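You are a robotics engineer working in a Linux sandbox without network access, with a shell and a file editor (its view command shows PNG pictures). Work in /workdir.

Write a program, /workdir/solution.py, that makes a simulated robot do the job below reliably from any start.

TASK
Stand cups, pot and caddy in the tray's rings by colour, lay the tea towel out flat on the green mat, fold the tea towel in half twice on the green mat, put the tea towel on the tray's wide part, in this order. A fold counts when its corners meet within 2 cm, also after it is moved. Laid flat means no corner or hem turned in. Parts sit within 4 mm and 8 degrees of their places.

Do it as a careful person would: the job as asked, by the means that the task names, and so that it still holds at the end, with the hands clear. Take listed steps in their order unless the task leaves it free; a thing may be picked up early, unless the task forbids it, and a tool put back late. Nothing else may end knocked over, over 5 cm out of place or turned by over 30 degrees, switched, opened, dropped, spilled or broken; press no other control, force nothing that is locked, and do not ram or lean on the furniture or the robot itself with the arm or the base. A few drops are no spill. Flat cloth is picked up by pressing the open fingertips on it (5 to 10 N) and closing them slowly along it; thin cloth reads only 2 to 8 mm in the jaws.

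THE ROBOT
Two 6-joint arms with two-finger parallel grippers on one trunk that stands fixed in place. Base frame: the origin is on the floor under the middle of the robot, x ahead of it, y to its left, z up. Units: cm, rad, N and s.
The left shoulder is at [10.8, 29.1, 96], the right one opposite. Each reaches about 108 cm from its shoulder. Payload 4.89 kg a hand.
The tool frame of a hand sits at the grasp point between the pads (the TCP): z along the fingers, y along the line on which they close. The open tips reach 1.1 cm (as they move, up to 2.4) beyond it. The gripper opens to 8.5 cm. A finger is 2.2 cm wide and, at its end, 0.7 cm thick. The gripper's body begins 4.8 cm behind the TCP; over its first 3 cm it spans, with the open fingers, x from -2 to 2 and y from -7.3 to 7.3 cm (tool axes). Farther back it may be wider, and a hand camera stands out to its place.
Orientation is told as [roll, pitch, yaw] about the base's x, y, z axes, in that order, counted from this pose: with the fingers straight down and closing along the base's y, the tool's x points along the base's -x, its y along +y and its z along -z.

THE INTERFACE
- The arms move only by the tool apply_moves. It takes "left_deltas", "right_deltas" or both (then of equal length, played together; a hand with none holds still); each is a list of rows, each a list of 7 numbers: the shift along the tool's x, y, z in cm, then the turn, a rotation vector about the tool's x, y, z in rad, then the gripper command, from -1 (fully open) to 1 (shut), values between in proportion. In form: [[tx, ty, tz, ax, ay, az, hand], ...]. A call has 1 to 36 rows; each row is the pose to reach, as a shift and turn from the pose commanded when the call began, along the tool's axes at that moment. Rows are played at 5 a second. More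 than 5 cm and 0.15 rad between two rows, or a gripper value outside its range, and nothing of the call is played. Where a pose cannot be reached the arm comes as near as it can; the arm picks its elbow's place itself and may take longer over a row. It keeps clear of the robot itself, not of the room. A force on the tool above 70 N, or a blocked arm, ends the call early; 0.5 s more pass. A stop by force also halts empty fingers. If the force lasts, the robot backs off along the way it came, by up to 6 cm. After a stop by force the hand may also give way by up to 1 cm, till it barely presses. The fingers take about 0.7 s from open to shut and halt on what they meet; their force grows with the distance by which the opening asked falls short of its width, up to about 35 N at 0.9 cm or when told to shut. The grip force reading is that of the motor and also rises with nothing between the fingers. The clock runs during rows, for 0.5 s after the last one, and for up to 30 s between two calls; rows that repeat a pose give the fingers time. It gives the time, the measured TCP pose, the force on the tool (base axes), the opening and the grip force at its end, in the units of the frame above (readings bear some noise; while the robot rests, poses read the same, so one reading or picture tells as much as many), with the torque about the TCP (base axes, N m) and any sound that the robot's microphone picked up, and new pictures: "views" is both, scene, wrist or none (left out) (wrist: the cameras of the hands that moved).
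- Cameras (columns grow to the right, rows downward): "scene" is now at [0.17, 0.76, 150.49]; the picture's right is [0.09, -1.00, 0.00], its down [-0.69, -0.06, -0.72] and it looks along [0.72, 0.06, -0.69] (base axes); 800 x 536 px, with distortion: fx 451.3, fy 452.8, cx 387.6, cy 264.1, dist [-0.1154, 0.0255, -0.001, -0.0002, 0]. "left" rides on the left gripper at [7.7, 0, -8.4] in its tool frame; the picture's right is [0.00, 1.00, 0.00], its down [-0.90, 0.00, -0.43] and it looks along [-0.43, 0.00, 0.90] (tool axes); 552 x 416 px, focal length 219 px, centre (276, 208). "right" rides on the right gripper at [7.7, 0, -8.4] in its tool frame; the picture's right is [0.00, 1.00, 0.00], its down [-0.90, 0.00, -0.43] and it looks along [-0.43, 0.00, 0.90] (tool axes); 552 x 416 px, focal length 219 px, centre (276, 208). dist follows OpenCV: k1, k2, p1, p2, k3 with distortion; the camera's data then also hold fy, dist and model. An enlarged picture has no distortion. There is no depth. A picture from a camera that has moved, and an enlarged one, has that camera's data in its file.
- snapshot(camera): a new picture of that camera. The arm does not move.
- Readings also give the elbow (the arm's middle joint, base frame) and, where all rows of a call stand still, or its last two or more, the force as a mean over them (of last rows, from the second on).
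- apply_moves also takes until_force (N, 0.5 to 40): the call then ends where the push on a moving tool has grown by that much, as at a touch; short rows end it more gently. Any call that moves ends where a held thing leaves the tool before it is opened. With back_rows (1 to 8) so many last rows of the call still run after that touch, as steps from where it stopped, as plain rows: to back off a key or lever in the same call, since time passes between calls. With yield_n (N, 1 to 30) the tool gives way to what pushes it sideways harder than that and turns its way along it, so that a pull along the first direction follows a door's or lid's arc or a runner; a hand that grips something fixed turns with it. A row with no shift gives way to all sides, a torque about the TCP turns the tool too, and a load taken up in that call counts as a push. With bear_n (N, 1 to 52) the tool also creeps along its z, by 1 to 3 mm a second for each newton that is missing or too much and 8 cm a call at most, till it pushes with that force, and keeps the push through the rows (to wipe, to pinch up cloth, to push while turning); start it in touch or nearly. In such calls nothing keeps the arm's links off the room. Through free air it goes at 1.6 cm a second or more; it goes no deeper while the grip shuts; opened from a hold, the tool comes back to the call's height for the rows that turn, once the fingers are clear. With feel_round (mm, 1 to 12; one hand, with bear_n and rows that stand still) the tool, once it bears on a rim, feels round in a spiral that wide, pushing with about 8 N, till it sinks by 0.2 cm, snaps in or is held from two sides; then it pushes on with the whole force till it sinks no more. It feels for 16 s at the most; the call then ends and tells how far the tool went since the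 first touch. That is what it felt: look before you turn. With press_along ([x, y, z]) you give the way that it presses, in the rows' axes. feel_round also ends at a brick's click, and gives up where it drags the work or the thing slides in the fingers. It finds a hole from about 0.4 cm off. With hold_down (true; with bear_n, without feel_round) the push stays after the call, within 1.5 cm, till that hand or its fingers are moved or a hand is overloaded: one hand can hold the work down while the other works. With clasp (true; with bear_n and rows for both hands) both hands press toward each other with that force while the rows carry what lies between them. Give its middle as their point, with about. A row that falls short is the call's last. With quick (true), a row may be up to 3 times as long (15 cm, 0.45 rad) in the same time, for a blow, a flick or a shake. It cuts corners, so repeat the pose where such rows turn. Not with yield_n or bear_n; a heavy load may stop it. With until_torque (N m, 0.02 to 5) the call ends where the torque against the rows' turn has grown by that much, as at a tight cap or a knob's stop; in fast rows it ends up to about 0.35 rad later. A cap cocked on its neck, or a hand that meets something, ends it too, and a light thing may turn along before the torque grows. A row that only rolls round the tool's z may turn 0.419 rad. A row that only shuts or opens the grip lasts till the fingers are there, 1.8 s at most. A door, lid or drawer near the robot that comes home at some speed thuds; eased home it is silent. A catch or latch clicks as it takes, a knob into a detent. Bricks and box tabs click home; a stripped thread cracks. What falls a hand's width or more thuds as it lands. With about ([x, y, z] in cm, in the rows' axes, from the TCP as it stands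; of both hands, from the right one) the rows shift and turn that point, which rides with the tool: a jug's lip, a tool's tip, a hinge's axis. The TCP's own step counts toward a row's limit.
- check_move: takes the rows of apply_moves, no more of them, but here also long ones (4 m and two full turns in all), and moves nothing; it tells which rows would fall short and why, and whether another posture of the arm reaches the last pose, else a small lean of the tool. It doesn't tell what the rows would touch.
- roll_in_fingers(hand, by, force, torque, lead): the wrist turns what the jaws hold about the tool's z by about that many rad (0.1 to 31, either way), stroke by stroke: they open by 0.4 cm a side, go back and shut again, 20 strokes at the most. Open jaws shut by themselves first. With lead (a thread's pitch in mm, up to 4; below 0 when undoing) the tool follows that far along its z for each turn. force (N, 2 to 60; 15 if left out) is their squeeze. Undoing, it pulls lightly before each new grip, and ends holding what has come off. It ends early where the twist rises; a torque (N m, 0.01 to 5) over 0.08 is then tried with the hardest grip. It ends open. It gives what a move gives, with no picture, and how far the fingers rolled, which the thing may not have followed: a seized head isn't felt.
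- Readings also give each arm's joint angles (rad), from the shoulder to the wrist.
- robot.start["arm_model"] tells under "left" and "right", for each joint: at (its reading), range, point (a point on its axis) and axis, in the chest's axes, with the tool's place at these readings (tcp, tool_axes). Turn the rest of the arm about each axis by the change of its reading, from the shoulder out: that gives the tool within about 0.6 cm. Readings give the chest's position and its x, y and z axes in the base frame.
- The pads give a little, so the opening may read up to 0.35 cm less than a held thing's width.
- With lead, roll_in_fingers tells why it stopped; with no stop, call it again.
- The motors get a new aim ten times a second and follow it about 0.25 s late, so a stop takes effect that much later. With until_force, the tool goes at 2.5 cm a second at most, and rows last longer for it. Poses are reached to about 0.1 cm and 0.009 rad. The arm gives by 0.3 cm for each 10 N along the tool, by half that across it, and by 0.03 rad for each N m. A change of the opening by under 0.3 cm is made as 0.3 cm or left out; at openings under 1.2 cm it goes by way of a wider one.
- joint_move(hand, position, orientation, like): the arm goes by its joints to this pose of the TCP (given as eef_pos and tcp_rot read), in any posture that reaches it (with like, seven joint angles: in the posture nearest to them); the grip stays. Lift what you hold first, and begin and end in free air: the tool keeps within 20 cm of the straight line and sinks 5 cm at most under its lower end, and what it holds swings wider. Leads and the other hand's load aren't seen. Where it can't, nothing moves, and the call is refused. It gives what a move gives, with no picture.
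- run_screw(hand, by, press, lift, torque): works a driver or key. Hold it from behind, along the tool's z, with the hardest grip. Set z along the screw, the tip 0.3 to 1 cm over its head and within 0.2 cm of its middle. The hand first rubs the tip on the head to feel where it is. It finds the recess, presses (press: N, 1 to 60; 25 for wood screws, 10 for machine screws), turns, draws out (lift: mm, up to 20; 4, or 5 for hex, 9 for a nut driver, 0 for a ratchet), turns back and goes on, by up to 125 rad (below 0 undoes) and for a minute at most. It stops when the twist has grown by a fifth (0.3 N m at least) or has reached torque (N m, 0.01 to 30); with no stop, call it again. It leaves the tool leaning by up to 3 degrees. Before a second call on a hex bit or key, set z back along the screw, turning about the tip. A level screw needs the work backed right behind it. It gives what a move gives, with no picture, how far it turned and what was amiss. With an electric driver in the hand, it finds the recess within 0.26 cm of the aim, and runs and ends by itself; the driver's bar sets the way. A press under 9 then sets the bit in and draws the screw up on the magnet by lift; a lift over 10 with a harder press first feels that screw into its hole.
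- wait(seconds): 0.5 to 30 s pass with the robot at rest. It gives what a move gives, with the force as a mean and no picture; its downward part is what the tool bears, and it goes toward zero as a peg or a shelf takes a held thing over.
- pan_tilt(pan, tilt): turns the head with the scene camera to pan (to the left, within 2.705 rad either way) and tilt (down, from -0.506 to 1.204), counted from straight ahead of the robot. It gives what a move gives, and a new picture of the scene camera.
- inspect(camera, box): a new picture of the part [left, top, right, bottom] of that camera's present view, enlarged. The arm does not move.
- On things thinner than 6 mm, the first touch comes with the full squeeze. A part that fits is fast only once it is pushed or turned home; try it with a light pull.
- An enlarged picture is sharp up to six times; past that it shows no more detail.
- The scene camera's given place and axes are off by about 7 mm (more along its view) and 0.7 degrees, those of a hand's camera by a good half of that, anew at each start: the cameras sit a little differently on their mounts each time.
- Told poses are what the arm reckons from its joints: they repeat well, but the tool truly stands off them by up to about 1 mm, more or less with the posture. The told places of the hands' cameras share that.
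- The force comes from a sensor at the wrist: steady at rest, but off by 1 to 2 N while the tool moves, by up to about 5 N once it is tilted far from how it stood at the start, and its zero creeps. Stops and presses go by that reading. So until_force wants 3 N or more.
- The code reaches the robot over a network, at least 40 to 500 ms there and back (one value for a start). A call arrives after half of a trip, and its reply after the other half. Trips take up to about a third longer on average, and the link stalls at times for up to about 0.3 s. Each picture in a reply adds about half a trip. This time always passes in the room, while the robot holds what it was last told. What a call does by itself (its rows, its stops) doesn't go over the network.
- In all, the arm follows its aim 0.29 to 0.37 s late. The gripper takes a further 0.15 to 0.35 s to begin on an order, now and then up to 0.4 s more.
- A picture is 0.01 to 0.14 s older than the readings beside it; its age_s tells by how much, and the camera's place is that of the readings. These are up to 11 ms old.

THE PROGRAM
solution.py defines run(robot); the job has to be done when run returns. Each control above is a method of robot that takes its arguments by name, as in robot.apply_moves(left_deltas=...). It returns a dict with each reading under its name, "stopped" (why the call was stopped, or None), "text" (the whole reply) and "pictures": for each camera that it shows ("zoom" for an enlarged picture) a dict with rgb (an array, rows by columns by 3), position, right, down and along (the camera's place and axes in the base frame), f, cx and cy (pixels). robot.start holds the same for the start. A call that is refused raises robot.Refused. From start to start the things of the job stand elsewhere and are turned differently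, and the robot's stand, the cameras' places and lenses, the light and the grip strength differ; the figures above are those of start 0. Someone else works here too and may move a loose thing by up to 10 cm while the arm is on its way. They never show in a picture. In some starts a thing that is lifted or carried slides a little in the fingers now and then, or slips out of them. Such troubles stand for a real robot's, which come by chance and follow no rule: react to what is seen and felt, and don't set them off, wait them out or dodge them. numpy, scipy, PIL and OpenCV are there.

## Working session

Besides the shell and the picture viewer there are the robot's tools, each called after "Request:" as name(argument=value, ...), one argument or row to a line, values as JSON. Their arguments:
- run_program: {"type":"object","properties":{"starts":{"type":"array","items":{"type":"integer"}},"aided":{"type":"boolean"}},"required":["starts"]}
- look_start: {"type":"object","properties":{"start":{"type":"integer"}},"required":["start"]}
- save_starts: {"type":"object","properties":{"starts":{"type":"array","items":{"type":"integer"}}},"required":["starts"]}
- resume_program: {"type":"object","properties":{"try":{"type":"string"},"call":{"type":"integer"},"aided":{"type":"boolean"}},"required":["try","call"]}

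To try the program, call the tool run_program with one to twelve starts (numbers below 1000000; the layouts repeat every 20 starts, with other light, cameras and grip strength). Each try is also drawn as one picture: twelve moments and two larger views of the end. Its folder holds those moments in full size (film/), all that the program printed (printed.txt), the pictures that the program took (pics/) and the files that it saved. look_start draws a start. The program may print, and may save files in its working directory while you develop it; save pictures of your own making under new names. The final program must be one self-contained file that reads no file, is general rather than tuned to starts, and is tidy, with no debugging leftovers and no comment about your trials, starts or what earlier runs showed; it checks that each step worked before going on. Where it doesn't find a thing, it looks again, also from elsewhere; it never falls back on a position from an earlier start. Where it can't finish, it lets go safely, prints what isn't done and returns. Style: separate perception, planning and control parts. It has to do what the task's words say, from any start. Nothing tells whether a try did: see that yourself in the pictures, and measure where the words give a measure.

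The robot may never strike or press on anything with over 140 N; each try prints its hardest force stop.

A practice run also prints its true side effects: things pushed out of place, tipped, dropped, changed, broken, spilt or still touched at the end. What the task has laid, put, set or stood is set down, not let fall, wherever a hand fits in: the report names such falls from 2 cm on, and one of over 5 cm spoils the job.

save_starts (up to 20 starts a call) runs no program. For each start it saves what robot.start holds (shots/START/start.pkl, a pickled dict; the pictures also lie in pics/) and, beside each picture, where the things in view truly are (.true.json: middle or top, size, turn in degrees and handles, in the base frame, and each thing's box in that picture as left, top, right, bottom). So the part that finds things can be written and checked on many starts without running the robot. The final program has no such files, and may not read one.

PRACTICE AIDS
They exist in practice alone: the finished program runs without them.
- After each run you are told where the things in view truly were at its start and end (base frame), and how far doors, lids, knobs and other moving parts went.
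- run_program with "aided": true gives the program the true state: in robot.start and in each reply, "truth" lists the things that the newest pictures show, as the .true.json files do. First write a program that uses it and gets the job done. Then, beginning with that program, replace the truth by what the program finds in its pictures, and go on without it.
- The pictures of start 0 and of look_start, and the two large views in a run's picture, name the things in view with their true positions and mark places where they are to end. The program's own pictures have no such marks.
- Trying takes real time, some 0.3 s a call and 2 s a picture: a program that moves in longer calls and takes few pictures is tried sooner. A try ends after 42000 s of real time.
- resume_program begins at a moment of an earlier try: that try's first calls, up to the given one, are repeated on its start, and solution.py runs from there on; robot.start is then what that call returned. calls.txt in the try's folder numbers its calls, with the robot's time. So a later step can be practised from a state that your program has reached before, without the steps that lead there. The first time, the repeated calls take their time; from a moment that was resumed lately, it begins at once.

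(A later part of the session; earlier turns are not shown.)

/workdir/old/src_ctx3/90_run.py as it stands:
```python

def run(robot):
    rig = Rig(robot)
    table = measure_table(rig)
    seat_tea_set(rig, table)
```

```bash
cd /workdir; cat src/60_rig.py src/62_cloth.py src/70_table.py src/72_tea_set.py
```

```text
# ======================================================================================
# Control: arms, grippers and cameras
# ======================================================================================

BRISK, STEADY, GENTLE = 4.8, 3.0, 1.0
PARKED = {"left": Pose([48.0, 62.0, 104.0]), "right": Pose([50.0, -50.0, 104.0])}


class Rig:
    """The robot, commanded in poses of the base frame. Paces are in cm a row."""

    def __init__(self, robot):
        self.robot, self.reply = robot, robot.start
        self.arms = {hand: Arm(robot.start, hand) for hand in HANDS}
        self.asked = {hand: min(FULLY_OPEN, self.opening(hand)) for hand in HANDS}
        self.lenses = dict(robot.start["pictures"])
        self.mounts = {camera: np.zeros(6) for camera in self.lenses}
        self.whites = {camera: white_of(picture["rgb"]) for camera, picture in self.lenses.items()}

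    def call(self, control, **arguments):
        try:
            return getattr(self.robot, control)(**arguments)
        except self.robot.Refused as refusal:
            raise Trouble(f"{control} was refused ({refusal})") from None

    def pose(self, hand):
        return Pose.from_readings(self.reply[hand + "_eef_pos"], self.reply[hand + "_tcp_rot"],
                                  self.arms[hand].rough_yaw(self.reply[hand + "_joint angles"]))

    def opening(self, hand):
        return self.reply[hand + "_width"]

    def force(self, hand):
        return np.array(self.reply[hand + "_ft_force"], float)

    def tip(self, hand):
        return self.pose(hand).place_of(tip_reach(self.opening(hand)) * UP)

    @staticmethod
    def row(base, pose, opening):
        return [*map(float, (pose.position - base.position) @ base.axes),
                *map(float, Rotation.from_matrix(base.axes.T @ pose.axes).as_rotvec()),
                float(1 - 2 * opening / FULLY_OPEN)]

    def play(self, rows, **options):
        """Plays rows of poses, in as many calls as it takes; tells whether they all ran."""
        while any(rows.values()):
            bases = {hand: self.pose(hand) for hand in rows}
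            count = min(len(list(itertools.takewhile(lambda pose: bases[hand].turn_to(pose) < 2.4,
                                                     rows[hand][:36]))) for hand in rows)
            deltas = {hand + "_deltas": [self.row(bases[hand], pose, self.asked[hand])
                                         for pose in poses[:count]] for hand, poses in rows.items()}
            self.reply = self.call("apply_moves", **deltas, **options)
            if self.reply["stopped"]:
                return False
            for hand, poses in rows.items():
                if distance(self.pose(hand).position, poses[count - 1].position) > 1.5:
                    raise Trouble(f"the {hand} arm fell short of a pose")
            rows = {hand: poses[count:] for hand, poses in rows.items()}
        return True

    def move(self, paths, pace=BRISK):
        """Moves one hand or both together along lists of poses."""
        paths = {hand: [self.pose(hand), *map(self.arms[hand].eased, path)]
                 for hand, path in paths.items()}
        if paths and not self.play(path_rows(paths, pace)):
            raise Trouble(self.reply["stopped"])

    def go(self, hand, *poses, pace=BRISK):
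        self.move({hand: poses}, pace)

    def go_until_touch(self, hand, *poses, pace, force=4.0):
        """Moves along poses; tells whether the hand met something on the way."""
        return not self.play(path_rows({hand: [self.pose(hand), *poses]}, pace), until_force=force)

    def feel_for_hole(self, hand):
        """Presses what the hand holds down and feels round until it sinks."""
        pose = self.pose(hand)
        self.play({hand: [pose] * 2}, bear_n=8.0, feel_round=5.0,
                  press_along=[*map(float, -UP @ pose.axes)])

    def preset(self, hands, opening):
        """Asks for an opening that the jaws take during the next move."""
        self.asked.update({hand: opening for hand in hands})

    def grip(self, hands, opening):
        """Sets the opening of the hands' jaws and waits for them."""
        self.preset(hands, opening)
        self.play({hand: [self.pose(hand)] for hand in hands})

    def sweep_jaws(self, hands, opening, press, lead):
        """Takes the jaws to an opening slowly and with their tips pressing down.

        With a lead other than zero, only the finger on that side moves over the ground.
        """
        for _ in range(3):
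            count = round(max(abs(self.opening(hand) - opening) for hand in hands) / 0.45) + 1
            deltas = {}
            for hand in hands:
                base, first = self.pose(hand), min(self.opening(hand), FULLY_OPEN)
                steps = [first] * (5 if opening else 2) + [*np.linspace(first, opening, count), opening]
                deltas[hand + "_deltas"] = [
                    self.row(base, base.shifted(at_height(lead, 0.0) * (max(step, 0.9) - first) / 2),
                             step * (step > 1.25)) for step in steps]
            self.reply = self.call("apply_moves", **deltas, bear_n=press)
            if not self.reply["stopped"]:
                break
        self.preset(hands, opening)

    def rise(self, hands, z, pace=STEADY):
        """Lifts the hands that are lower than z straight up to that height."""
        poses = {hand: self.pose(hand) for hand in hands}
        self.move({hand: [pose.raised_to(z)] for hand, pose in poses.items()
                   if pose.position[2] < z - 1}, pace)

    def park(self, hands):
        self.move({hand: [PARKED[hand]] for hand in hands})

    def turn_head(self, pan, tilt):
        self.reply = self.call("pan_tilt", pan=pan, tilt=tilt)
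        self.lenses["scene"] = self.reply["pictures"]["scene"]

    def picture(self, camera, framing=None):
        """A new picture; enlarged round the points of framing, if they are given."""
        if framing is None:
            return self.call("snapshot", camera=camera)["pictures"][camera]
        lens = self.lenses[camera]
        if camera in HANDS:
            pose = self.pose(camera)
            axes = zip(("right", "down", "along"), CAMERA_AXES @ pose.axes.T)
            lens = dict(lens, position=pose.place_of(CAMERA_PLACE), **dict(axes))
        pixels = View(lens, self.mounts[camera]).project(framing)[0]
        size = np.array(lens["rgb"].shape[1::-1])
        half = size / 2 * np.clip((np.ptp(pixels, axis=0) / size).max(), 0.17, 0.98)
        middle = np.clip((pixels.min(axis=0) + pixels.max(axis=0)) / 2, half, size - half)
        box = [int(round(value)) for value in (*(middle - half), *(middle + half))]
        return self.call("inspect", camera=camera, box=box)["pictures"]["zoom"]

    def look(self, camera, framing=None):
        return View(self.picture(camera, framing), self.mounts[camera], self.whites[camera],
                    self.opening(camera) if camera in HANDS else None)


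# ======================================================================================
# Control: pinching, stretching, sliding and letting go of cloth
# ======================================================================================

PINCH_PRESS, SLIDE_PRESS, SPREAD_PRESS = 8.0, 5.0, 4.0


def set_fingertips_down(rig, poses, clear_z):
    """Brings the hands by way of a clear height to just above the poses."""
    rig.rise(poses, clear_z, BRISK)
    rig.move({hand: [pose.raised_to(clear_z), pose.shifted(3.5 * UP)]
              for hand, pose in poses.items()})
    rig.move({hand: [pose.shifted(0.4 * UP)] for hand, pose in poses.items()}, GENTLE)


def take_cloth(rig, pinches, clear_z, lead=(0.0, 0.0)):
    """Presses the open fingertips on the cloth, shuts them and checks that they hold it."""
    for hand, pinch in pinches.items():
        rig.preset([hand], pinch.opening)
    set_fingertips_down(rig, {hand: pinch.pose for hand, pinch in pinches.items()}, clear_z)
    rig.sweep_jaws(pinches, 0.0, PINCH_PRESS, lead)
    if not all(holds_cloth(rig, hand) for hand in pinches):
        raise Trouble("the fingers did not catch the towel")


def smooth_out(rig, hands, opening, clear_z, lead=(0.0, 0.0)):
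    """Opens the jaws while their tips press on the cloth, which undoes the pinch's ridge."""
    rig.sweep_jaws(hands, opening, SPREAD_PRESS, lead)
    rig.rise(hands, clear_z)


def holds_cloth(rig, hand):
    return rig.asked[hand] == 0.0 and 0.06 < rig.opening(hand) < 1.8


def carry_cloth(rig, paths, pace):
    rig.move(paths, pace)
    if not all(holds_cloth(rig, hand) for hand in paths):
        raise Trouble("the towel slipped out of the fingers")


def pull_taut(rig):
    """Moves the hands apart along y until the cloth between them is taut; returns its span."""
    def span():
        return rig.tip("left")[1] - rig.tip("right")[1]

    shift = at_height(LEFTWARD * max(math.hypot(TOWEL_LENGTH, TOWEL_WIDTH) - span(), 0.0) / 2, 0.0)
    paths = {hand: [rig.pose(hand), rig.pose(hand).shifted(SIDE[hand] * shift)] for hand in HANDS}
    rig.play(path_rows(paths, 0.3), until_force=3.0)
    if not all(holds_cloth(rig, hand) for hand in HANDS):
        raise Trouble("the towel slipped out of the fingers")
    return span()


def slide_cloth(rig, slides, clear_z, pace=GENTLE):
    """Presses the open fingertips on the cloth at the first poses and slides it to the last."""
    rig.preset(slides, PINCH_OPENINGS[1])
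    set_fingertips_down(rig, {hand: first for hand, (first, _) in slides.items()}, clear_z)
    rows = path_rows({hand: [first.shifted(0.4 * UP), last.shifted(0.4 * UP)]
                      for hand, (first, last) in slides.items()}, pace)
    rig.play({hand: [rig.pose(hand)] * 3 + poses for hand, poses in rows.items()}, bear_n=SLIDE_PRESS)
    rig.rise(slides, clear_z)


def release_cloth(rig, hands, clear_z):
    """Opens the jaws and draws the fingers back along themselves, then up."""
    rig.grip(hands, 2.8)
    rig.move({hand: [pose.shifted(-5.0 * pose.axes[:, 2])]
              for hand in hands for pose in [rig.pose(hand)]}, 2.0)
    rig.rise(hands, clear_z, BRISK)


# ======================================================================================
# The job: getting to know the table
# ======================================================================================

@dataclass
class Table:
    z: float
    mat: Rectangle

    @property
    def clear_z(self):
        """The height at which a hand passes over everything on the table."""
        return self.z + 13.0

    @property
    def near_x(self):
        return self.mat.centre[0] - self.mat.width / 2

    @property
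    def left_y(self):
        return self.mat.centre[1] + self.mat.length / 2

    @property
    def tray_side(self):
        """The corners of the region that holds the tray, the things and the heaped towel."""
        return self.mat.centre + (-32.0, 0.0), self.mat.centre + (32.0, 75.0)


def locate_mat(rig, variant):
    """The table with its rough height, and the head's view of it."""
    place = ((60.0, -15.0), (68.0, -35.0), (62.0, 0.0))[variant % 3]
    rig.move({"left": [PARKED["left"]], "right": [Pose(at_height(place, 108.0))]})
    from_hand = rig.look("right")
    rig.park(HANDS)
    if variant:
        rig.turn_head(0.15 * (-1) ** variant, 0.8)
    from_head = rig.look("scene")
    z = guess_table_height(from_head, from_hand)
    mat = z and find_mat(from_head, z)
    if not mat:
        raise Trouble("the green mat was not found")
    return Table(z, mat), from_head


def touch_table(rig, table):
    """The table's exact height, felt with the fingertips on the mat."""
    def tip_at(z):
        return Pose.placing(tip_reach(3.0) * UP, at_height(table.mat.point(-0.3, 0.4), z), 0.0, (0, 0))

    rig.preset(["right"], 3.0)
    rig.go("right", tip_at(max(table.z + 15, rig.tip("right")[2] - 15)))
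    if not rig.go_until_touch("right", tip_at(table.z - 10), pace=0.45):
        raise Trouble("the table was not felt under the mat")
    z = rig.tip("right")[2]
    rig.rise(["right"], z + 15)
    return z


def calibrate_cameras(rig, table, variant):
    """Finds each camera's colour cast and true mounting; returns the mat's exact outline."""
    targets = {"right": table.mat.point(-0.4, 0.45), "left": table.mat.point(0.75, 0.4)}
    pictures = {hand: [] for hand in targets}
    rig.preset(HANDS, FULLY_OPEN)
    for standoff, yaw, tilt in ((36, 1.1, -0.15), (30, 0.4, 0.4), (44, 0.0, 0.0), (38, -1.1, -0.1)):
        rig.move({hand: [rig.arms[hand].viewpoint(at_height(target, table.z), standoff + 2 * variant,
                                                  yaw, tilt)] for hand, target in targets.items()})
        for hand in targets:
            pictures[hand].append(rig.picture(hand))
    rig.park(HANDS)
    pictures["scene"] = [rig.picture("scene", at_height(table.mat.corners(3.0), table.z))]
    mat = table.mat
    for camera, shots in pictures.items():
        opening = FULLY_OPEN if camera in HANDS else None
        white = table_white([View(shot, opening=opening) for shot in shots], mat, table.z)
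        mount, mat, misfit = calibrate_mount(shots, white, opening, mat, table.z)
        if misfit > 1.0:
            raise Trouble(f"the {camera} camera does not show the mat's edges clearly")
        rig.whites[camera], rig.mounts[camera] = white, mount
    return mat


def measure_table(rig):
    """Finds the table and the mat and calibrates the cameras; from other places if need be."""
    for variant in range(4):
        try:
            table, view = locate_mat(rig, variant)
            table.z = touch_table(rig, table)
            table.mat = find_mat(view, table.z) or table.mat
            table.mat = calibrate_cameras(rig, table, variant)
            return table
        except Trouble as trouble:
            print(f"Looking again: {trouble}.")
            rig.rise(HANDS, PARKED["right"].position[2])
    raise Trouble("the table and the mat could not be measured")


# ======================================================================================
# The job: cups, pot and caddy into their rings
# ======================================================================================

@dataclass
class TeaSet:
    """The tray, the kind that each ring is meant for, and the things that were found."""
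    tray: Tray
    kinds: list
    things: list
    towel_spots: np.ndarray

    def seated(self, ring):
        return next((thing for thing in self.things if thing.kind is self.kinds[ring]
                     and distance(thing.foot[:2], self.tray.seat(ring)[:2]) < 0.45), None)

    @property
    def loose(self):
        seated = [self.seated(ring) for ring in range(4)]
        return [thing for thing in self.things if thing not in seated]

    def obstacles_for(self, thing):
        return Obstacles(self.tray, [other for other in self.things if other is not thing],
                         self.towel_spots)


def view_tray_side(rig, table, variant):
    """Views of the tray's side of the table from the head and from two places of the left hand."""
    low, high = table.tray_side
    middle = at_height([(low[0] + high[0]) / 2, table.left_y + 12], table.z)
    swing = 0.35 * (0, 1, -1)[variant % 3]
    rig.park(["left"])
    views = [rig.look("scene", at_height(list(itertools.product(
        (low[0] + 4, high[0] - 2), (table.left_y - 12, table.left_y + 42))), table.z))]
    for aside, yaw in ((8.0, swing - 0.5), (-8.0, swing + 0.5)):
        rig.go("left", rig.arms["left"].viewpoint(middle + (0, aside, 0), 38.0, yaw, 0.15))
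        views.append(rig.look("left"))
    return views


def survey_tea_set(rig, table, variant, known=None):
    """Finds the tray and the things. Rings that things hide keep the kinds known before."""
    views = view_tray_side(rig, table, variant)
    tray, fit = refine_tray(views, known.tray, known.things) if known else (None, 0.0)
    tray = tray if fit > 0.5 else find_tray(views, *table.tray_side, table.z)
    kinds = tray and (known.kinds if known else ring_kinds(views, tray))
    if not kinds:
        raise Trouble("the tray and its rings were not found")
    return TeaSet(tray, kinds, find_things(views, *table.tray_side, tray),
                  stripe_spots(views[0], *table.tray_side, table.z + 2.0))


def holds_thing(rig, kind):
    return rig.asked["left"] + 0.15 < rig.opening("left") < 2 * kind.radius + 0.2


def pick_up(rig, thing, grasp, table):
    """Looks at the thing from close by, grips it and lifts it to the carrying height."""
    width, rise = 2 * thing.kind.radius, (table.z + CARRY_HEIGHT - thing.foot[2]) * UP
    rig.preset(["left"], width + PICK_GAP)
    rig.go("left", grasp.pose(thing.foot + rise))
    view = rig.look("left")
    seen = refine_thing([view], thing, 1.0)
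    if seen.score < 0.25 or colour_share([view], thing.kind, seen.foot[None])[0] < 0.15:
        raise Trouble(f"the {thing.kind.name} is no longer where it was")
    thing.foot = seen.foot
    if rig.go_until_touch("left", grasp.pose(thing.foot + 5.0 * UP), grasp.pose(thing.foot),
                          pace=0.5, force=6.0):
        raise Trouble(f"the fingers met something above the {thing.kind.name}")
    rig.grip(["left"], width - SQUEEZE)
    if not holds_thing(rig, thing.kind):
        raise Trouble(f"the {thing.kind.name} is not between the fingers")
    rig.go("left", grasp.pose(thing.foot + rise), pace=2.0)


def sight_ring(rig, tea_set, thing, grasp):
    """Updates the tray's pose from the hand's camera; returns the held foot in tool axes."""
    view, pose = rig.look("left"), rig.pose("left")
    meant = Thing(thing.kind, pose.place_of(grasp.foot_in_hand))
    held = refine_thing([view], meant, 1.3, np.array([pose.axes[:, 1], UP]))
    held = held if held.score > 0.5 else meant
    others = [other for other in tea_set.things if other is not thing]
    tray, fit = refine_tray([view], tea_set.tray, others + [held], reach=0.6)
    if fit < 0.35:
        raise Trouble("the tray is no longer where it was")
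    tea_set.tray = tray
    return (held.foot - pose.position) @ pose.axes


def lower_into_ring(rig, tea_set, thing, ring, grasp):
    """Steers the held thing over its ring by sight and lowers it till it stands on the floor."""
    def over_seat(height):
        return grasp.holding(in_hand, tea_set.tray.seat(ring) + height * UP)

    def on_floor():
        return rig.pose("left").place_of(in_hand)[2] < tea_set.tray.floor_z + 0.35

    in_hand = grasp.foot_in_hand
    rig.go("left", over_seat(CARRY_HEIGHT - Tray.FLOOR), pace=STEADY)
    in_hand = sight_ring(rig, tea_set, thing, grasp)
    for _ in range(2):
        rig.go("left", over_seat(1.9), pace=1.5)
        in_hand = sight_ring(rig, tea_set, thing, grasp)
        rig.go_until_touch("left", over_seat(1.3), over_seat(-0.7), pace=0.2)
        if not on_floor():
            rig.feel_for_hole("left")
        if on_floor() and holds_thing(rig, thing.kind):
            return tea_set.tray.seat(ring)
    raise Trouble(f"the {thing.kind.name} does not go into its ring")


def let_go_of(rig, kind):
    rig.grip(["left"], 2 * kind.radius + RELEASE_GAP)
    rig.go("left", rig.pose("left").shifted((CARRY_HEIGHT - Tray.FLOOR) * UP), pace=2.0)


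def put_back(rig, thing, grasp, table):
    above = grasp.pose(at_height(thing.foot, table.z + CARRY_HEIGHT))
    rig.rise(["left"], above.position[2])
    rig.go("left", above, pace=STEADY)
    rig.go_until_touch("left", grasp.pose(thing.foot - 0.5 * UP), pace=0.4)
    let_go_of(rig, thing.kind)


def fill_ring(rig, table, tea_set, ring):
    """Brings the handiest loose thing of the ring's kind into the ring."""
    kind, arm = tea_set.kinds[ring], rig.arms["left"]
    plans = [(*plan_carry(arm, thing, tea_set.tray.seat(ring), tea_set.obstacles_for(thing)), thing)
             for thing in tea_set.loose if thing.kind is kind]
    cost, at_pick, at_ring, thing = min(plans, key=lambda plan: plan[0], default=(math.inf,) * 4)
    if cost == math.inf:
        raise Trouble(f"no {kind.name} was found within reach")
    pick_up(rig, thing, at_pick, table)
    try:
        thing.foot = lower_into_ring(rig, tea_set, thing, ring, at_ring)
    except Trouble:
        if holds_thing(rig, kind):
            put_back(rig, thing, at_pick, table)
        raise
    let_go_of(rig, kind)


def seat_tea_set(rig, table, tea_set=None):
    """Fills the rings until a fresh look shows each thing in its own; returns that look."""
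    for attempt in range(10):
        try:
            tea_set = survey_tea_set(rig, table, attempt, tea_set)
            empty = [ring for ring in ring_order(rig.arms["left"], tea_set.tray)
                     if not tea_set.seated(ring)]
            if not empty:
                return tea_set
            for ring in empty:
                fill_ring(rig, table, tea_set, ring)
        except Trouble as trouble:
            print(f"Looking again: {trouble}.")
            rig.grip(["left"], min(max(rig.opening("left"), 2 * CUP.radius) + RELEASE_GAP, FULLY_OPEN))
        rig.rise(["left"], table.z + 22)
        rig.preset(["left"], FULLY_OPEN)
    raise Trouble("not all of the cups, pot and caddy could be stood in their rings")
```

```bash
cd /workdir; cat src/74_towel.py src/76_folds.py src/90_run.py; cat exp/dev.py
```

```text
# ======================================================================================
# The job: laying the towel out flat
# ======================================================================================

def flat_middle(table):
    """Where the spread towel's middle is meant to be: on the mat's near part, in easy reach."""
    return np.array([table.near_x + 4.0 + TOWEL_WIDTH / 2, table.mat.centre[1]])


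def look_at_mat(rig, table):
    """The towel as the right hand's camera sees it from above the mat."""
    middle = flat_middle(table) + 1.5 * AHEAD
    rig.move({"left": [Pose([table.near_x + 5.0, table.left_y + 22.0, table.z + 24.0], -0.6)],
              "right": [rig.arms["right"].viewpoint(at_height(middle, table.z), 52.0)]})
    frame = Rectangle(middle + 2.0 * AHEAD, LEFTWARD, table.mat.length + 4, 48.0)
    view = rig.look("right", at_height(frame.corners(), table.z))
    return TowelView(view, table.mat, table.z, is_green)


def draw_out(rig, table, hand, pinch):
    """Lifts the pinched towel till it hangs freely and draws it out across the mat."""
    other = HANDS[1 - HANDS.index(hand)]
    hang = math.hypot(TOWEL_LENGTH, TOWEL_WIDTH) - 3.0
    travel = hang + (7.0 if hand == "left" else 0.0)  # the table is free only on the tray's side
    last = np.array([table.near_x + 7.0, table.mat.centre[1] - SIDE[hand] * 20.5])
    turned = turn_between(pinch.ridge, TRAIL[hand])
    rig.rise([other], table.z + 20, BRISK)
    rig.go(other, PARKED[other])
    carry_cloth(rig, {hand: [
        pinch.at(pinch.spot, table.z + 12), pinch.at(pinch.spot, table.z + hang + 1, turned / 2),
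        *(pinch.at(last + (travel - gone) * TRAIL[hand], table.z + height, turned)
          for gone, height in laying_track(hang - 1.0, travel, 1.6))]}, 4.0)
    release_cloth(rig, [hand], table.clear_z)


def fetch_towel(rig, table, tea_set, misses):
    """Brings the towel from the tray's side of the table onto the mat."""
    rig.park(HANDS)
    spots = stripe_spots(rig.look("scene"), *table.tray_side, table.z + 2.0)
    middle = spots.mean(axis=0) if len(spots) > 3 else np.mean(table.tray_side, axis=0)
    for standoff in (46.0, 30.0):
        rig.go("left", rig.arms["left"].viewpoint(at_height(middle, table.z), standoff, 0.0, -0.2))
        spots = stripe_spots(rig.look("left"), middle - 30, middle + 30, table.z + 1.0, 0.25)
        if len(spots) < 40:
            raise Trouble("the towel was not found")
        middle = spots[spots[:, 1] > np.median(spots[:, 1])].mean(axis=0)
    pinch = plan_fetch(rig.arms["left"], spots, tea_set.obstacles_for(None), misses)
    if pinch is None:
        raise Trouble("the fingers cannot get at the towel")
    misses.places.append(pinch.spot)
    take_cloth(rig, {"left": pinch}, table.clear_z)
    draw_out(rig, table, "left", pinch)


def spread_out(rig, table, pinches, way):
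    """Lifts the towel with both hands, pulls it taut and lays it out.

    Returns the way it went, or None if it turned out to be held by its diagonal. Then it is laid
    toward the robot, with its tips drawn in so that they stay on the mat.
    """
    take_cloth(rig, pinches, table.clear_z)
    hold, hang, travel, middle = Hold(pinches), TOWEL_WIDTH - 3.4, 38.0, flat_middle(table)
    hold.span -= 1.5
    carry_cloth(rig, hold.paths(hold.lifting(middle, math.pi / 2, table.z, hang + 2.8)), 4.0)
    hold.span = pull_taut(rig) - 0.5
    by_diagonal = hold.span > TOWEL_LENGTH
    way = -AHEAD if by_diagonal else way
    stations = [(middle + (gone - travel + 16.0) * way, table.z + height, math.pi / 2)
                for gone, height in laying_track(hang, travel, 2.0, 16.0)]
    carry_cloth(rig, hold.paths(stations[:1]), STEADY)
    carry_cloth(rig, hold.paths(stations[1:]), STEADY)
    if by_diagonal:
        hold.span = TOWEL_LENGTH - 1.0
        carry_cloth(rig, hold.paths(stations[-1:]), GENTLE)
    release_cloth(rig, HANDS, table.clear_z)
    return None if by_diagonal else way


def slide_into_place(rig, table, towel, way, least):
    """Slides the towel over the mat, which also rolls out a trailing hem that is turned under."""
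    goal = flat_middle(table) + TOWEL_WIDTH / 2 * way
    slide_cloth(rig, plan_slide(rig.arms, towel, way, goal[0], least, table.z), table.clear_z)


def flat_outline(towel, table, leeway):
    """The towel's outline if it lies open and handy on the mat, with nothing turned in."""
    if towel.area < 0.95 * TOWEL_AREA:
        return None
    outline = towel.quadrangle
    lacking = max(TOWEL_WIDTH - outline.depths.min(), TOWEL_LENGTH - outline.breadths.min(),
                  outline.misfit(towel.outline))
    handy = (unit(outline.point(0, 1) - outline.point(0, -1))[1] > 0.94
             and outline.point(0, 0)[0] < flat_middle(table)[0] + 6.0)
    return outline if lacking < leeway and handy else None


def open_further(rig, table, towel, misses, ways):
    """Takes the towel on the mat by two tips if two are far enough apart, else by one.

    Returns the way in which both hands laid it out by a hem, if they did. `ways` lists that for
    the lifts so far; what has been tried several times over makes way for something else.
    """
    repeated = [way for way in ways[-2:] if way is not None]
    pinches, way = plan_spread(rig.arms, towel, table.z, misses, sum(repeated, np.zeros(2)) / 3)
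    if pinches and (towel.is_open or len(ways) % 6 != 5):
        misses.places += [pinch.spot for pinch in pinches.values()]
        return spread_out(rig, table, pinches, way)
    lift = plan_lift(rig.arms, towel, table.z, misses)
    if lift is None:
        raise Trouble("no tip of the towel is within reach")
    hand, pinch = lift
    misses.places.append(pinch.spot)
    take_cloth(rig, {hand: pinch}, table.clear_z)
    draw_out(rig, table, hand, pinch)
    return None


def free_hands(rig, table):
    """After a mishap: lets go of the towel, laying it down first if a hand has it in the air."""
    aloft = [hand for hand in HANDS if holds_cloth(rig, hand) and rig.tip(hand)[2] > table.z + 4][:1]
    release_cloth(rig, [hand for hand in HANDS if hand not in aloft and (
        holds_cloth(rig, hand) or rig.tip(hand)[2] < table.z + 6)], table.clear_z)
    for hand in aloft:
        pinch = Pinch(rig.arms[hand], rig.tip(hand)[:2], TRAIL[hand], 0.0, rig.pose(hand))
        try:
            draw_out(rig, table, hand, pinch)
        except Trouble:
            release_cloth(rig, [hand], table.clear_z)


def lay_flat(rig, table, tea_set):
    """Works on the towel until a fresh look shows it flat and square; returns its outline."""
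    misses, ways, slides, pulls = Misses(), [], [], 0
    for _ in range(50):
        try:
            towel = look_at_mat(rig, table)
            outline = flat_outline(towel, table, 0.9 if len(ways) < 8 else 1.3)
            if outline and (outline.skew < 0.6 or pulls == 4):
                return outline
            if outline:
                pulls += 1
                slide_cloth(rig, plan_squaring(rig.arms, outline, table.z), table.clear_z, 0.25)
            elif towel.area < 120:
                fetch_towel(rig, table, tea_set, misses)
            elif slides and towel.area > (0.7 if len(slides) == 3 else 0.87) * TOWEL_AREA:
                slide_into_place(rig, table, towel, slides.pop(0), 6.5)
            else:
                slides, pulls = [], 0
                ways.append(open_further(rig, table, towel, misses, ways))
                slides = [] if ways[-1] is None else [-ways[-1], ways[-1], -ways[-1]]
            misses = Misses()
        except Trouble as trouble:
            print(f"Looking again: {trouble}.")
            free_hands(rig, table)
    raise Trouble("the towel could not be laid flat")


# ======================================================================================
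# The job: folding the towel and putting it on the tray
# ======================================================================================

FOLD_Y, LEANS = -8.0, [0.6, 0.6]


def check_folded(towel, length, width, leeway):
    """Makes sure that a folded towel's outline is that of layers which lie on each other."""
    if towel.area < 0.7 * length * width:
        raise Trouble("the towel does not lie as it was folded")
    outline = towel.quadrangle
    shorter, longer = sorted((outline.depths, outline.breadths), key=sum)
    if max(*(longer - length), *(shorter - width), outline.misfit(towel.outline)) > leeway:
        raise Trouble("the folded towel's corners do not meet")


def fold_at(rig, table, pinches, last, way, bearing, hang, lean):
    """Lifts the towel by its pinched crease so that the halves hang together, and lays them out.

    The hands lean with the cloth: round a sharp bend at the fingers, the halves would shift.
    """
    hold, travel = Hold(pinches), hang + 10.5
    hold.span -= 0.2
    first = last - travel * way
    carry_cloth(rig, hold.paths(hold.lifting(first, bearing, table.z, hang + 2.8)), STEADY)
    carry_cloth(rig, hold.paths([
        (first + gone * way, table.z + height, bearing, -lean * min(gone / hang, 1.0) * way)
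        for gone, height in laying_track(hang, travel, 1.0 + lean)[1:]]), 2.5)
    release_cloth(rig, HANDS, table.clear_z)


def fold_first(rig, table, flat):
    """Halves the towel's length; the crease ends on the left. Returns a new look at it."""
    pinches = plan_crease(rig.arms, (flat.point(-1, 0), flat.point(1, 0)), table.z, 1)
    take_cloth(rig, pinches, table.clear_z)
    last = np.array([flat_middle(table)[0] - 1.5, min(FOLD_Y, table.left_y - 6.0)])  # both hands reach
    fold_at(rig, table, pinches, last, LEFTWARD, math.pi, TOWEL_LENGTH / 2 - 0.7, LEANS[0])
    towel = look_at_mat(rig, table)
    check_folded(towel, TOWEL_WIDTH, TOWEL_LENGTH / 2, 1.6)
    return towel


def pinch_both_layers(rig, table, towel):
    """Pinches the half-folded towel on its middle line, till the jaws read two folded layers."""
    for share in (0.25, 0.0, 0.5):
        (closed_end, open_end), offset = second_crease(towel)
        pinches = plan_crease(rig.arms, (closed_end, open_end + share * offset * AHEAD), table.z, 2)
        take_cloth(rig, pinches, table.clear_z)
        if all(0.3 < rig.opening(hand) < 0.8 for hand in HANDS):
            return pinches
        smooth_out(rig, HANDS, PINCH_OPENINGS[2], table.clear_z)
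        towel = look_at_mat(rig, table)
        check_folded(towel, TOWEL_WIDTH, TOWEL_LENGTH / 2, 1.6)
    raise Trouble("the fingers do not get both layers of the towel")


def fold_second(rig, table, towel):
    """Halves the towel's width; the crease ends on the near side. Returns a new look at it."""
    pinches = pinch_both_layers(rig, table, towel)
    last = np.array([table.near_x + 5.5, Hold(pinches).middle[1]])
    fold_at(rig, table, pinches, last, -AHEAD, math.pi / 2, TOWEL_WIDTH / 2 - 2.2, LEANS[1])
    towel = look_at_mat(rig, table)
    check_folded(towel, TOWEL_LENGTH / 2, TOWEL_WIDTH / 2, 2.2)
    return towel


def sight_tray(rig, table, tea_set):
    """Looks with the head whether the tray still stands where it did, and notes it if not."""
    view = rig.look("scene", at_height(tea_set.tray.footprint.corners(8.0), table.z))
    if refine_tray([view], tea_set.tray, tea_set.things)[1] < 0.35:
        tea_set.tray = find_tray([view], *table.tray_side, table.z) or tea_set.tray


def tow_onto_tray(rig, table, tea_set, packet):
    """Tows the folded towel by its closed end into the wide part and smooths the pinch out."""
    def tow(part):
        spare = opening / 2 * way_into(tea_set.tray)  # room for the move that opens the pinch
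        carry_cloth(rig, {"left": [
            pinch.at(place + spare, z, bearing - angle_of(way)).shifted(-at_height(spare, 0.0))
            for place, z, bearing in towing_track(tea_set.tray, start, angle_of(way), lead)[part]]}, 2.5)

    way, opening = unit(packet.point(0, 1) - packet.point(0, -1)), PINCH_OPENINGS[4]
    lead = packet.breadths.mean() / 2 - 2.0 - opening
    start = packet.point(0, 0) + lead * way
    pinch, _ = plan_pinch(rig.arms["left"], start + opening / 2 * way, -left_of(way), table.z + 0.3,
                          opening)
    if pinch is None:
        raise Trouble("the folded towel is out of reach")
    rig.park(["right"])
    sight_tray(rig, table, tea_set)
    take_cloth(rig, {"left": pinch}, table.clear_z, way)
    tow(slice(None, -10))
    sight_tray(rig, table, tea_set)
    tow(slice(-10, None))
    smooth_out(rig, ["left"], opening, table.clear_z, way_into(tea_set.tray))


def look_at_wide_part(rig, tray):
    place = tray.wide_part
    rig.go("left", rig.arms["left"].viewpoint(at_height(place.centre, tray.floor_z), 32.0))
    return TowelView(rig.look("left", at_height(place.corners(2.0), tray.floor_z)), place,
                     tray.floor_z, is_wood)


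def fold_onto_tray(rig, table, tea_set):
    """Spreads, folds and moves the towel; begins anew if a fold or the move goes wrong."""
    for _ in range(4):
        flat = lay_flat(rig, table, tea_set)
        try:
            packet = fold_second(rig, table, fold_first(rig, table, flat))
            tow_onto_tray(rig, table, tea_set, packet.quadrangle)
            check_folded(look_at_wide_part(rig, tea_set.tray), TOWEL_LENGTH / 2, TOWEL_WIDTH / 2, 3.0)
            return
        except Trouble as trouble:
            print(f"Beginning anew with the towel: {trouble}.")
            free_hands(rig, table)
    raise Trouble("the towel could not be folded and put on the tray")


# ======================================================================================
# The job as a whole
# ======================================================================================

def withdraw(rig):
    """Opens the jaws where they are and takes the hands up and away."""
    for hand in HANDS:
        try:
            if rig.asked[hand] < rig.opening(hand) - 0.07:
                rig.grip([hand], min(rig.opening(hand) + 2.0, FULLY_OPEN))
            rig.rise([hand], PARKED[hand].position[2] - 10.0)
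            rig.park([hand])
        except Trouble as trouble:
            print(f"The {hand} hand could not be taken away: {trouble}.")


def run(robot):
    rig = Rig(robot)
    to_do = ["stand cups, pot and caddy in their rings",
             "spread the towel, fold it twice and put it on the tray",
             "make sure that cups, pot and caddy still stand in their rings"]
    try:
        table = measure_table(rig)
        tea_set = seat_tea_set(rig, table)
        del to_do[0]
        fold_onto_tray(rig, table, tea_set)
        del to_do[0]
        seat_tea_set(rig, table, tea_set)
        print("Done.")
    except Trouble as trouble:
        print(f"Stopped: {trouble}. Not done: {'; '.join(to_do)}.")
    withdraw(rig)

# ---------------- development wrapper (not part of the final program) ----------------
import time as _time, pickle as _pickle, traceback as _tb, builtins as _b, os as _os
np.set_printoptions(precision=2, suppress=True, linewidth=200)
_LOG = open('log.txt', 'a'); _b.print('WALL', _time.strftime('%H:%M:%S'), file=_LOG); _T0 = _time.time(); TRUTH = {}; CAP = [6500]
START = int(_os.getcwd().split('start')[-1].split('_')[0]) if 'start' in _os.getcwd() else -1
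def log(*a): _b.print(*a, file=_LOG, flush=True)
def print(*a): log('PRINT', *a); _b.print(*a)
class _Spy:
    def __init__(s, robot):
        s.r = robot; s.start = robot.start; s.Refused = robot.Refused; s.n = 0; s.pics = 0; s.note(robot.start)
    def note(s, reply):
        t = reply.get('truth')
        if t:
            TRUTH['all'] = t
            for x in t: TRUTH[x['name']] = x
    def __getattr__(s, name):
        def call(**kw):
            if _time.time() - _T0 > CAP[0]: raise RuntimeError('dev time cap')
            s.n += 1; r = getattr(s.r, name)(**kw); s.note(r)
            if name in ('snapshot', 'inspect'):
                s.pics += 1; t = TRUTH.get('tea towel', {})
                log(f"{s.n:3d} pic {kw['camera']}", 'towel', t.get('own_corners'), t.get('lies_open'), t.get('top_z'))
            else:
                hs = [h for h in HANDS if h + '_deltas' in kw]
                n = len(kw[hs[0] + '_deltas']) if hs else 0
                log(f"{s.n:3d} real {_time.time()-_T0:4.0f} t {r['time']:5.1f} n{n}", *[f"{h[0]} {r[h+'_eef_pos']} {np.array(r[h+'_tcp_rot'])} F{r[h+'_ft_force']} w{r[h+'_width']} g{r[h+'_gripper_force']}" for h in hs],
                    (r['stopped'] or '')[:70], *[x[:150] for x in r['text'].split('\n') if 'reach' in x or 'short' in x or 'sound' in x])
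            return r
        return call
def _traced(name, show):
    f = globals().get(name)
    if f is None: return
    def g(*a, **k):
        r = f(*a, **k)
        try: log('   >', name, show(r, *a))
        except Exception as e: log('   >', name, 'show failed', e)
        return r
    globals()[name] = g
_NM = {'cup': 'small tea cup', 'pot': 'sugar pot', 'caddy': 'tea caddy'}
def _err(t):
    c = [x for x in TRUTH.get('all', []) if x['name'] == _NM[t.kind.name]]
    if not c: return ''
    x = min(c, key=lambda x: distance(x['centre'][:2], t.foot[:2]))
    return f"err {t.foot - np.r_[x['centre'][:2], x['foot_top_z'][0]]} tilt {x['tilt']}"
def _terr(t):
    x = TRUTH.get('tea tray')
    return x and f"err {t.centre - x['centre'][:2]} {math.degrees(wrap(t.yaw - math.radians(x['yaw']))):.1f}"
_depth = [0]
_traced('touch_table', lambda r, *a: r)
_traced('calibrate_mount', lambda r, *a: (r[0], r[1].centre, round(r[2], 2)))
_traced('survey_tea_set', lambda r, *a: [(t.kind.name, t.foot, round(t.score, 2), _err(t)) for t in r.things])
_traced('refine_tray', lambda r, *a: (r[0].centre, round(r[1], 2), _terr(r[0])))
_traced('plan_carry', lambda r, *a: r)
_rt = refine_thing
def refine_thing(views, *a, **k):
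    r = _rt(views, *a, **k)
    if len(views) == 1: log('   > refine_thing', r.kind.name, r.foot, 'from', a[0].foot, round(r.score, 2), _err(r))
    return r
_P = lambda ps: ps and {h: p and (p.spot, 'yaw', round(p.pose.yaw, 2), 'lean', p.pose.lean, 'op', p.opening) for h, p in ps.items()}
_traced('plan_spread', lambda r, *a: (_P(r[0]), r[1]))
_traced('plan_lift', lambda r, *a: r and _P({r[0]: r[1]}))
_traced('plan_fetch', lambda r, *a: _P({'left': r}))
_traced('plan_crease', lambda r, *a: _P(r))
_traced('plan_slide', lambda r, *a: {h: [p.position[:2] for p in v] for h, v in r.items()})
_traced('pull_taut', lambda r, *a: r)
_traced('second_crease', lambda r, *a: (r[0], round(r[1], 2)))
_traced('plan_squaring', lambda r, *a: {h: [p.position[:2] for p in v] for h, v in r.items()})
_N = [0]
def tc(): return np.array(TRUTH['tea towel']['own_corners'])[:, :2]
def _spread():
    if 'tea towel' not in TRUTH: return ''
    c = tc()
    return f"SPREAD {np.round([distance(c[i], c[j]) for i, j in ((0, 1), (2, 3), (0, 3), (1, 2), (0, 2), (1, 3))], 1)}"
def draw_towel(tw, k=1):
    im = np.clip(tw.top.rgb * tw.top.seen[..., None], 0, 255).astype(np.uint8).copy(); tips = tw.tips() if len(tw.outline) else []
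    P = lambda p: tuple(int(round(v)) for v in ((p - tw.top.low) / tw.CELL)[::-1])
    for t in tips:
        c = (255, 0, 0) if t.likeness > .6 else (255, 160, 0)
        cv2.line(im, P(t.place), P(t.place + 3 * t.along), c, 1)
    if 'tea towel' in TRUTH:
        for c in tc(): cv2.circle(im, P(c), 2, (255, 0, 255), 1)
    im = np.ascontiguousarray(im[::-1, ::-1]); H, W = im.shape[:2]
    for t in tips:
        x, y = P(t.place - 2 * unit(t.along + t.across)); cv2.putText(im, f"{t.likeness:.2f}".replace('0.', '.'), (W - x - 14, H - y + 4), 0, 0.4, (255, 255, 255))
    _N[0] += 1; cv2.putText(im, f"{START}/{_N[0]}", (4, 14), 0, 0.5, (255, 255, 0)); cv2.imwrite(f'top{_N[0]:02d}.png', im[:, :, ::-1])
    r = tw.quadrangle if len(tw.outline) and tw.area > 200 else None
    return f"top{_N[0]} area {tw.area:.0f} " + (f"{r.point(0, 0)} d{r.depths} b{r.breadths} skew {r.skew:.1f} dir {math.degrees(angle_of(r.point(0, 1) - r.point(0, -1))):.0f} mf {r.misfit(tw.outline):.1f} " if r else '') + _spread()
_traced('look_at_mat', lambda r, *a: draw_towel(r))
_traced('look_at_wide_part', lambda r, *a: draw_towel(r))
def _staged(name):
    f = globals().get(name)
    if f is None: return
    def g(*a, **k):
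        log('STAGE', name, 'after call', a[0].robot.n)
        if name == 'fold_onto_tray': _keep(a[0], a[1], tea_set=_pack(a[2]))
        return f(*a, **k)
    globals()[name] = g
for _n in 'fold_onto_tray fetch_towel spread_out slide_into_place open_further fold_first fold_second tow_onto_tray free_hands seat_tea_set withdraw'.split(): _staged(_n)
def _pack(ts): return dict(tray=ts.tray.__dict__, kinds=[k.name for k in ts.kinds], things=[(t.kind.name, t.foot) for t in ts.things], spots=ts.towel_spots)
def _unpack(d):
    K = {k.name: k for k in KINDS}
    return TeaSet(Tray(**d['tray']), [K[n] for n in d['kinds']], [Thing(K[n], f) for n, f in d['things']], d['spots'])
def _keep(rig, table, **more):
    _pickle.dump(dict(start={k: v for k, v in rig.robot.start.items() if k in ('arm_model', 'chest position', 'pictures')}, mounts=rig.mounts, whites=rig.whites, z=table.z, mat=table.mat.__dict__, **more), open('state.pkl', 'wb'))
def _restore(robot, folder):
    st = _pickle.load(open(f'/workdir/runs/{folder}/state.pkl', 'rb'))
    robot.start = dict(robot.start, **st['start']); rig = Rig(robot); rig.mounts, rig.whites = st['mounts'], st['whites']
    rig.asked = {h: (0.0 if rig.opening(h) < 1.5 else rig.opening(h)) for h in HANDS}
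    return rig, Table(st['z'], Rectangle(**st['mat'])), st
#EXTRA#
_run = run
def run(robot):
    try: _run(_Spy(robot))
    except BaseException:
        log(_tb.format_exc()); _b.print('DEV-EXC', _tb.format_exc().splitlines()[-1]); raise SystemExit(1)
    log('END real', round(_time.time() - _T0))
```

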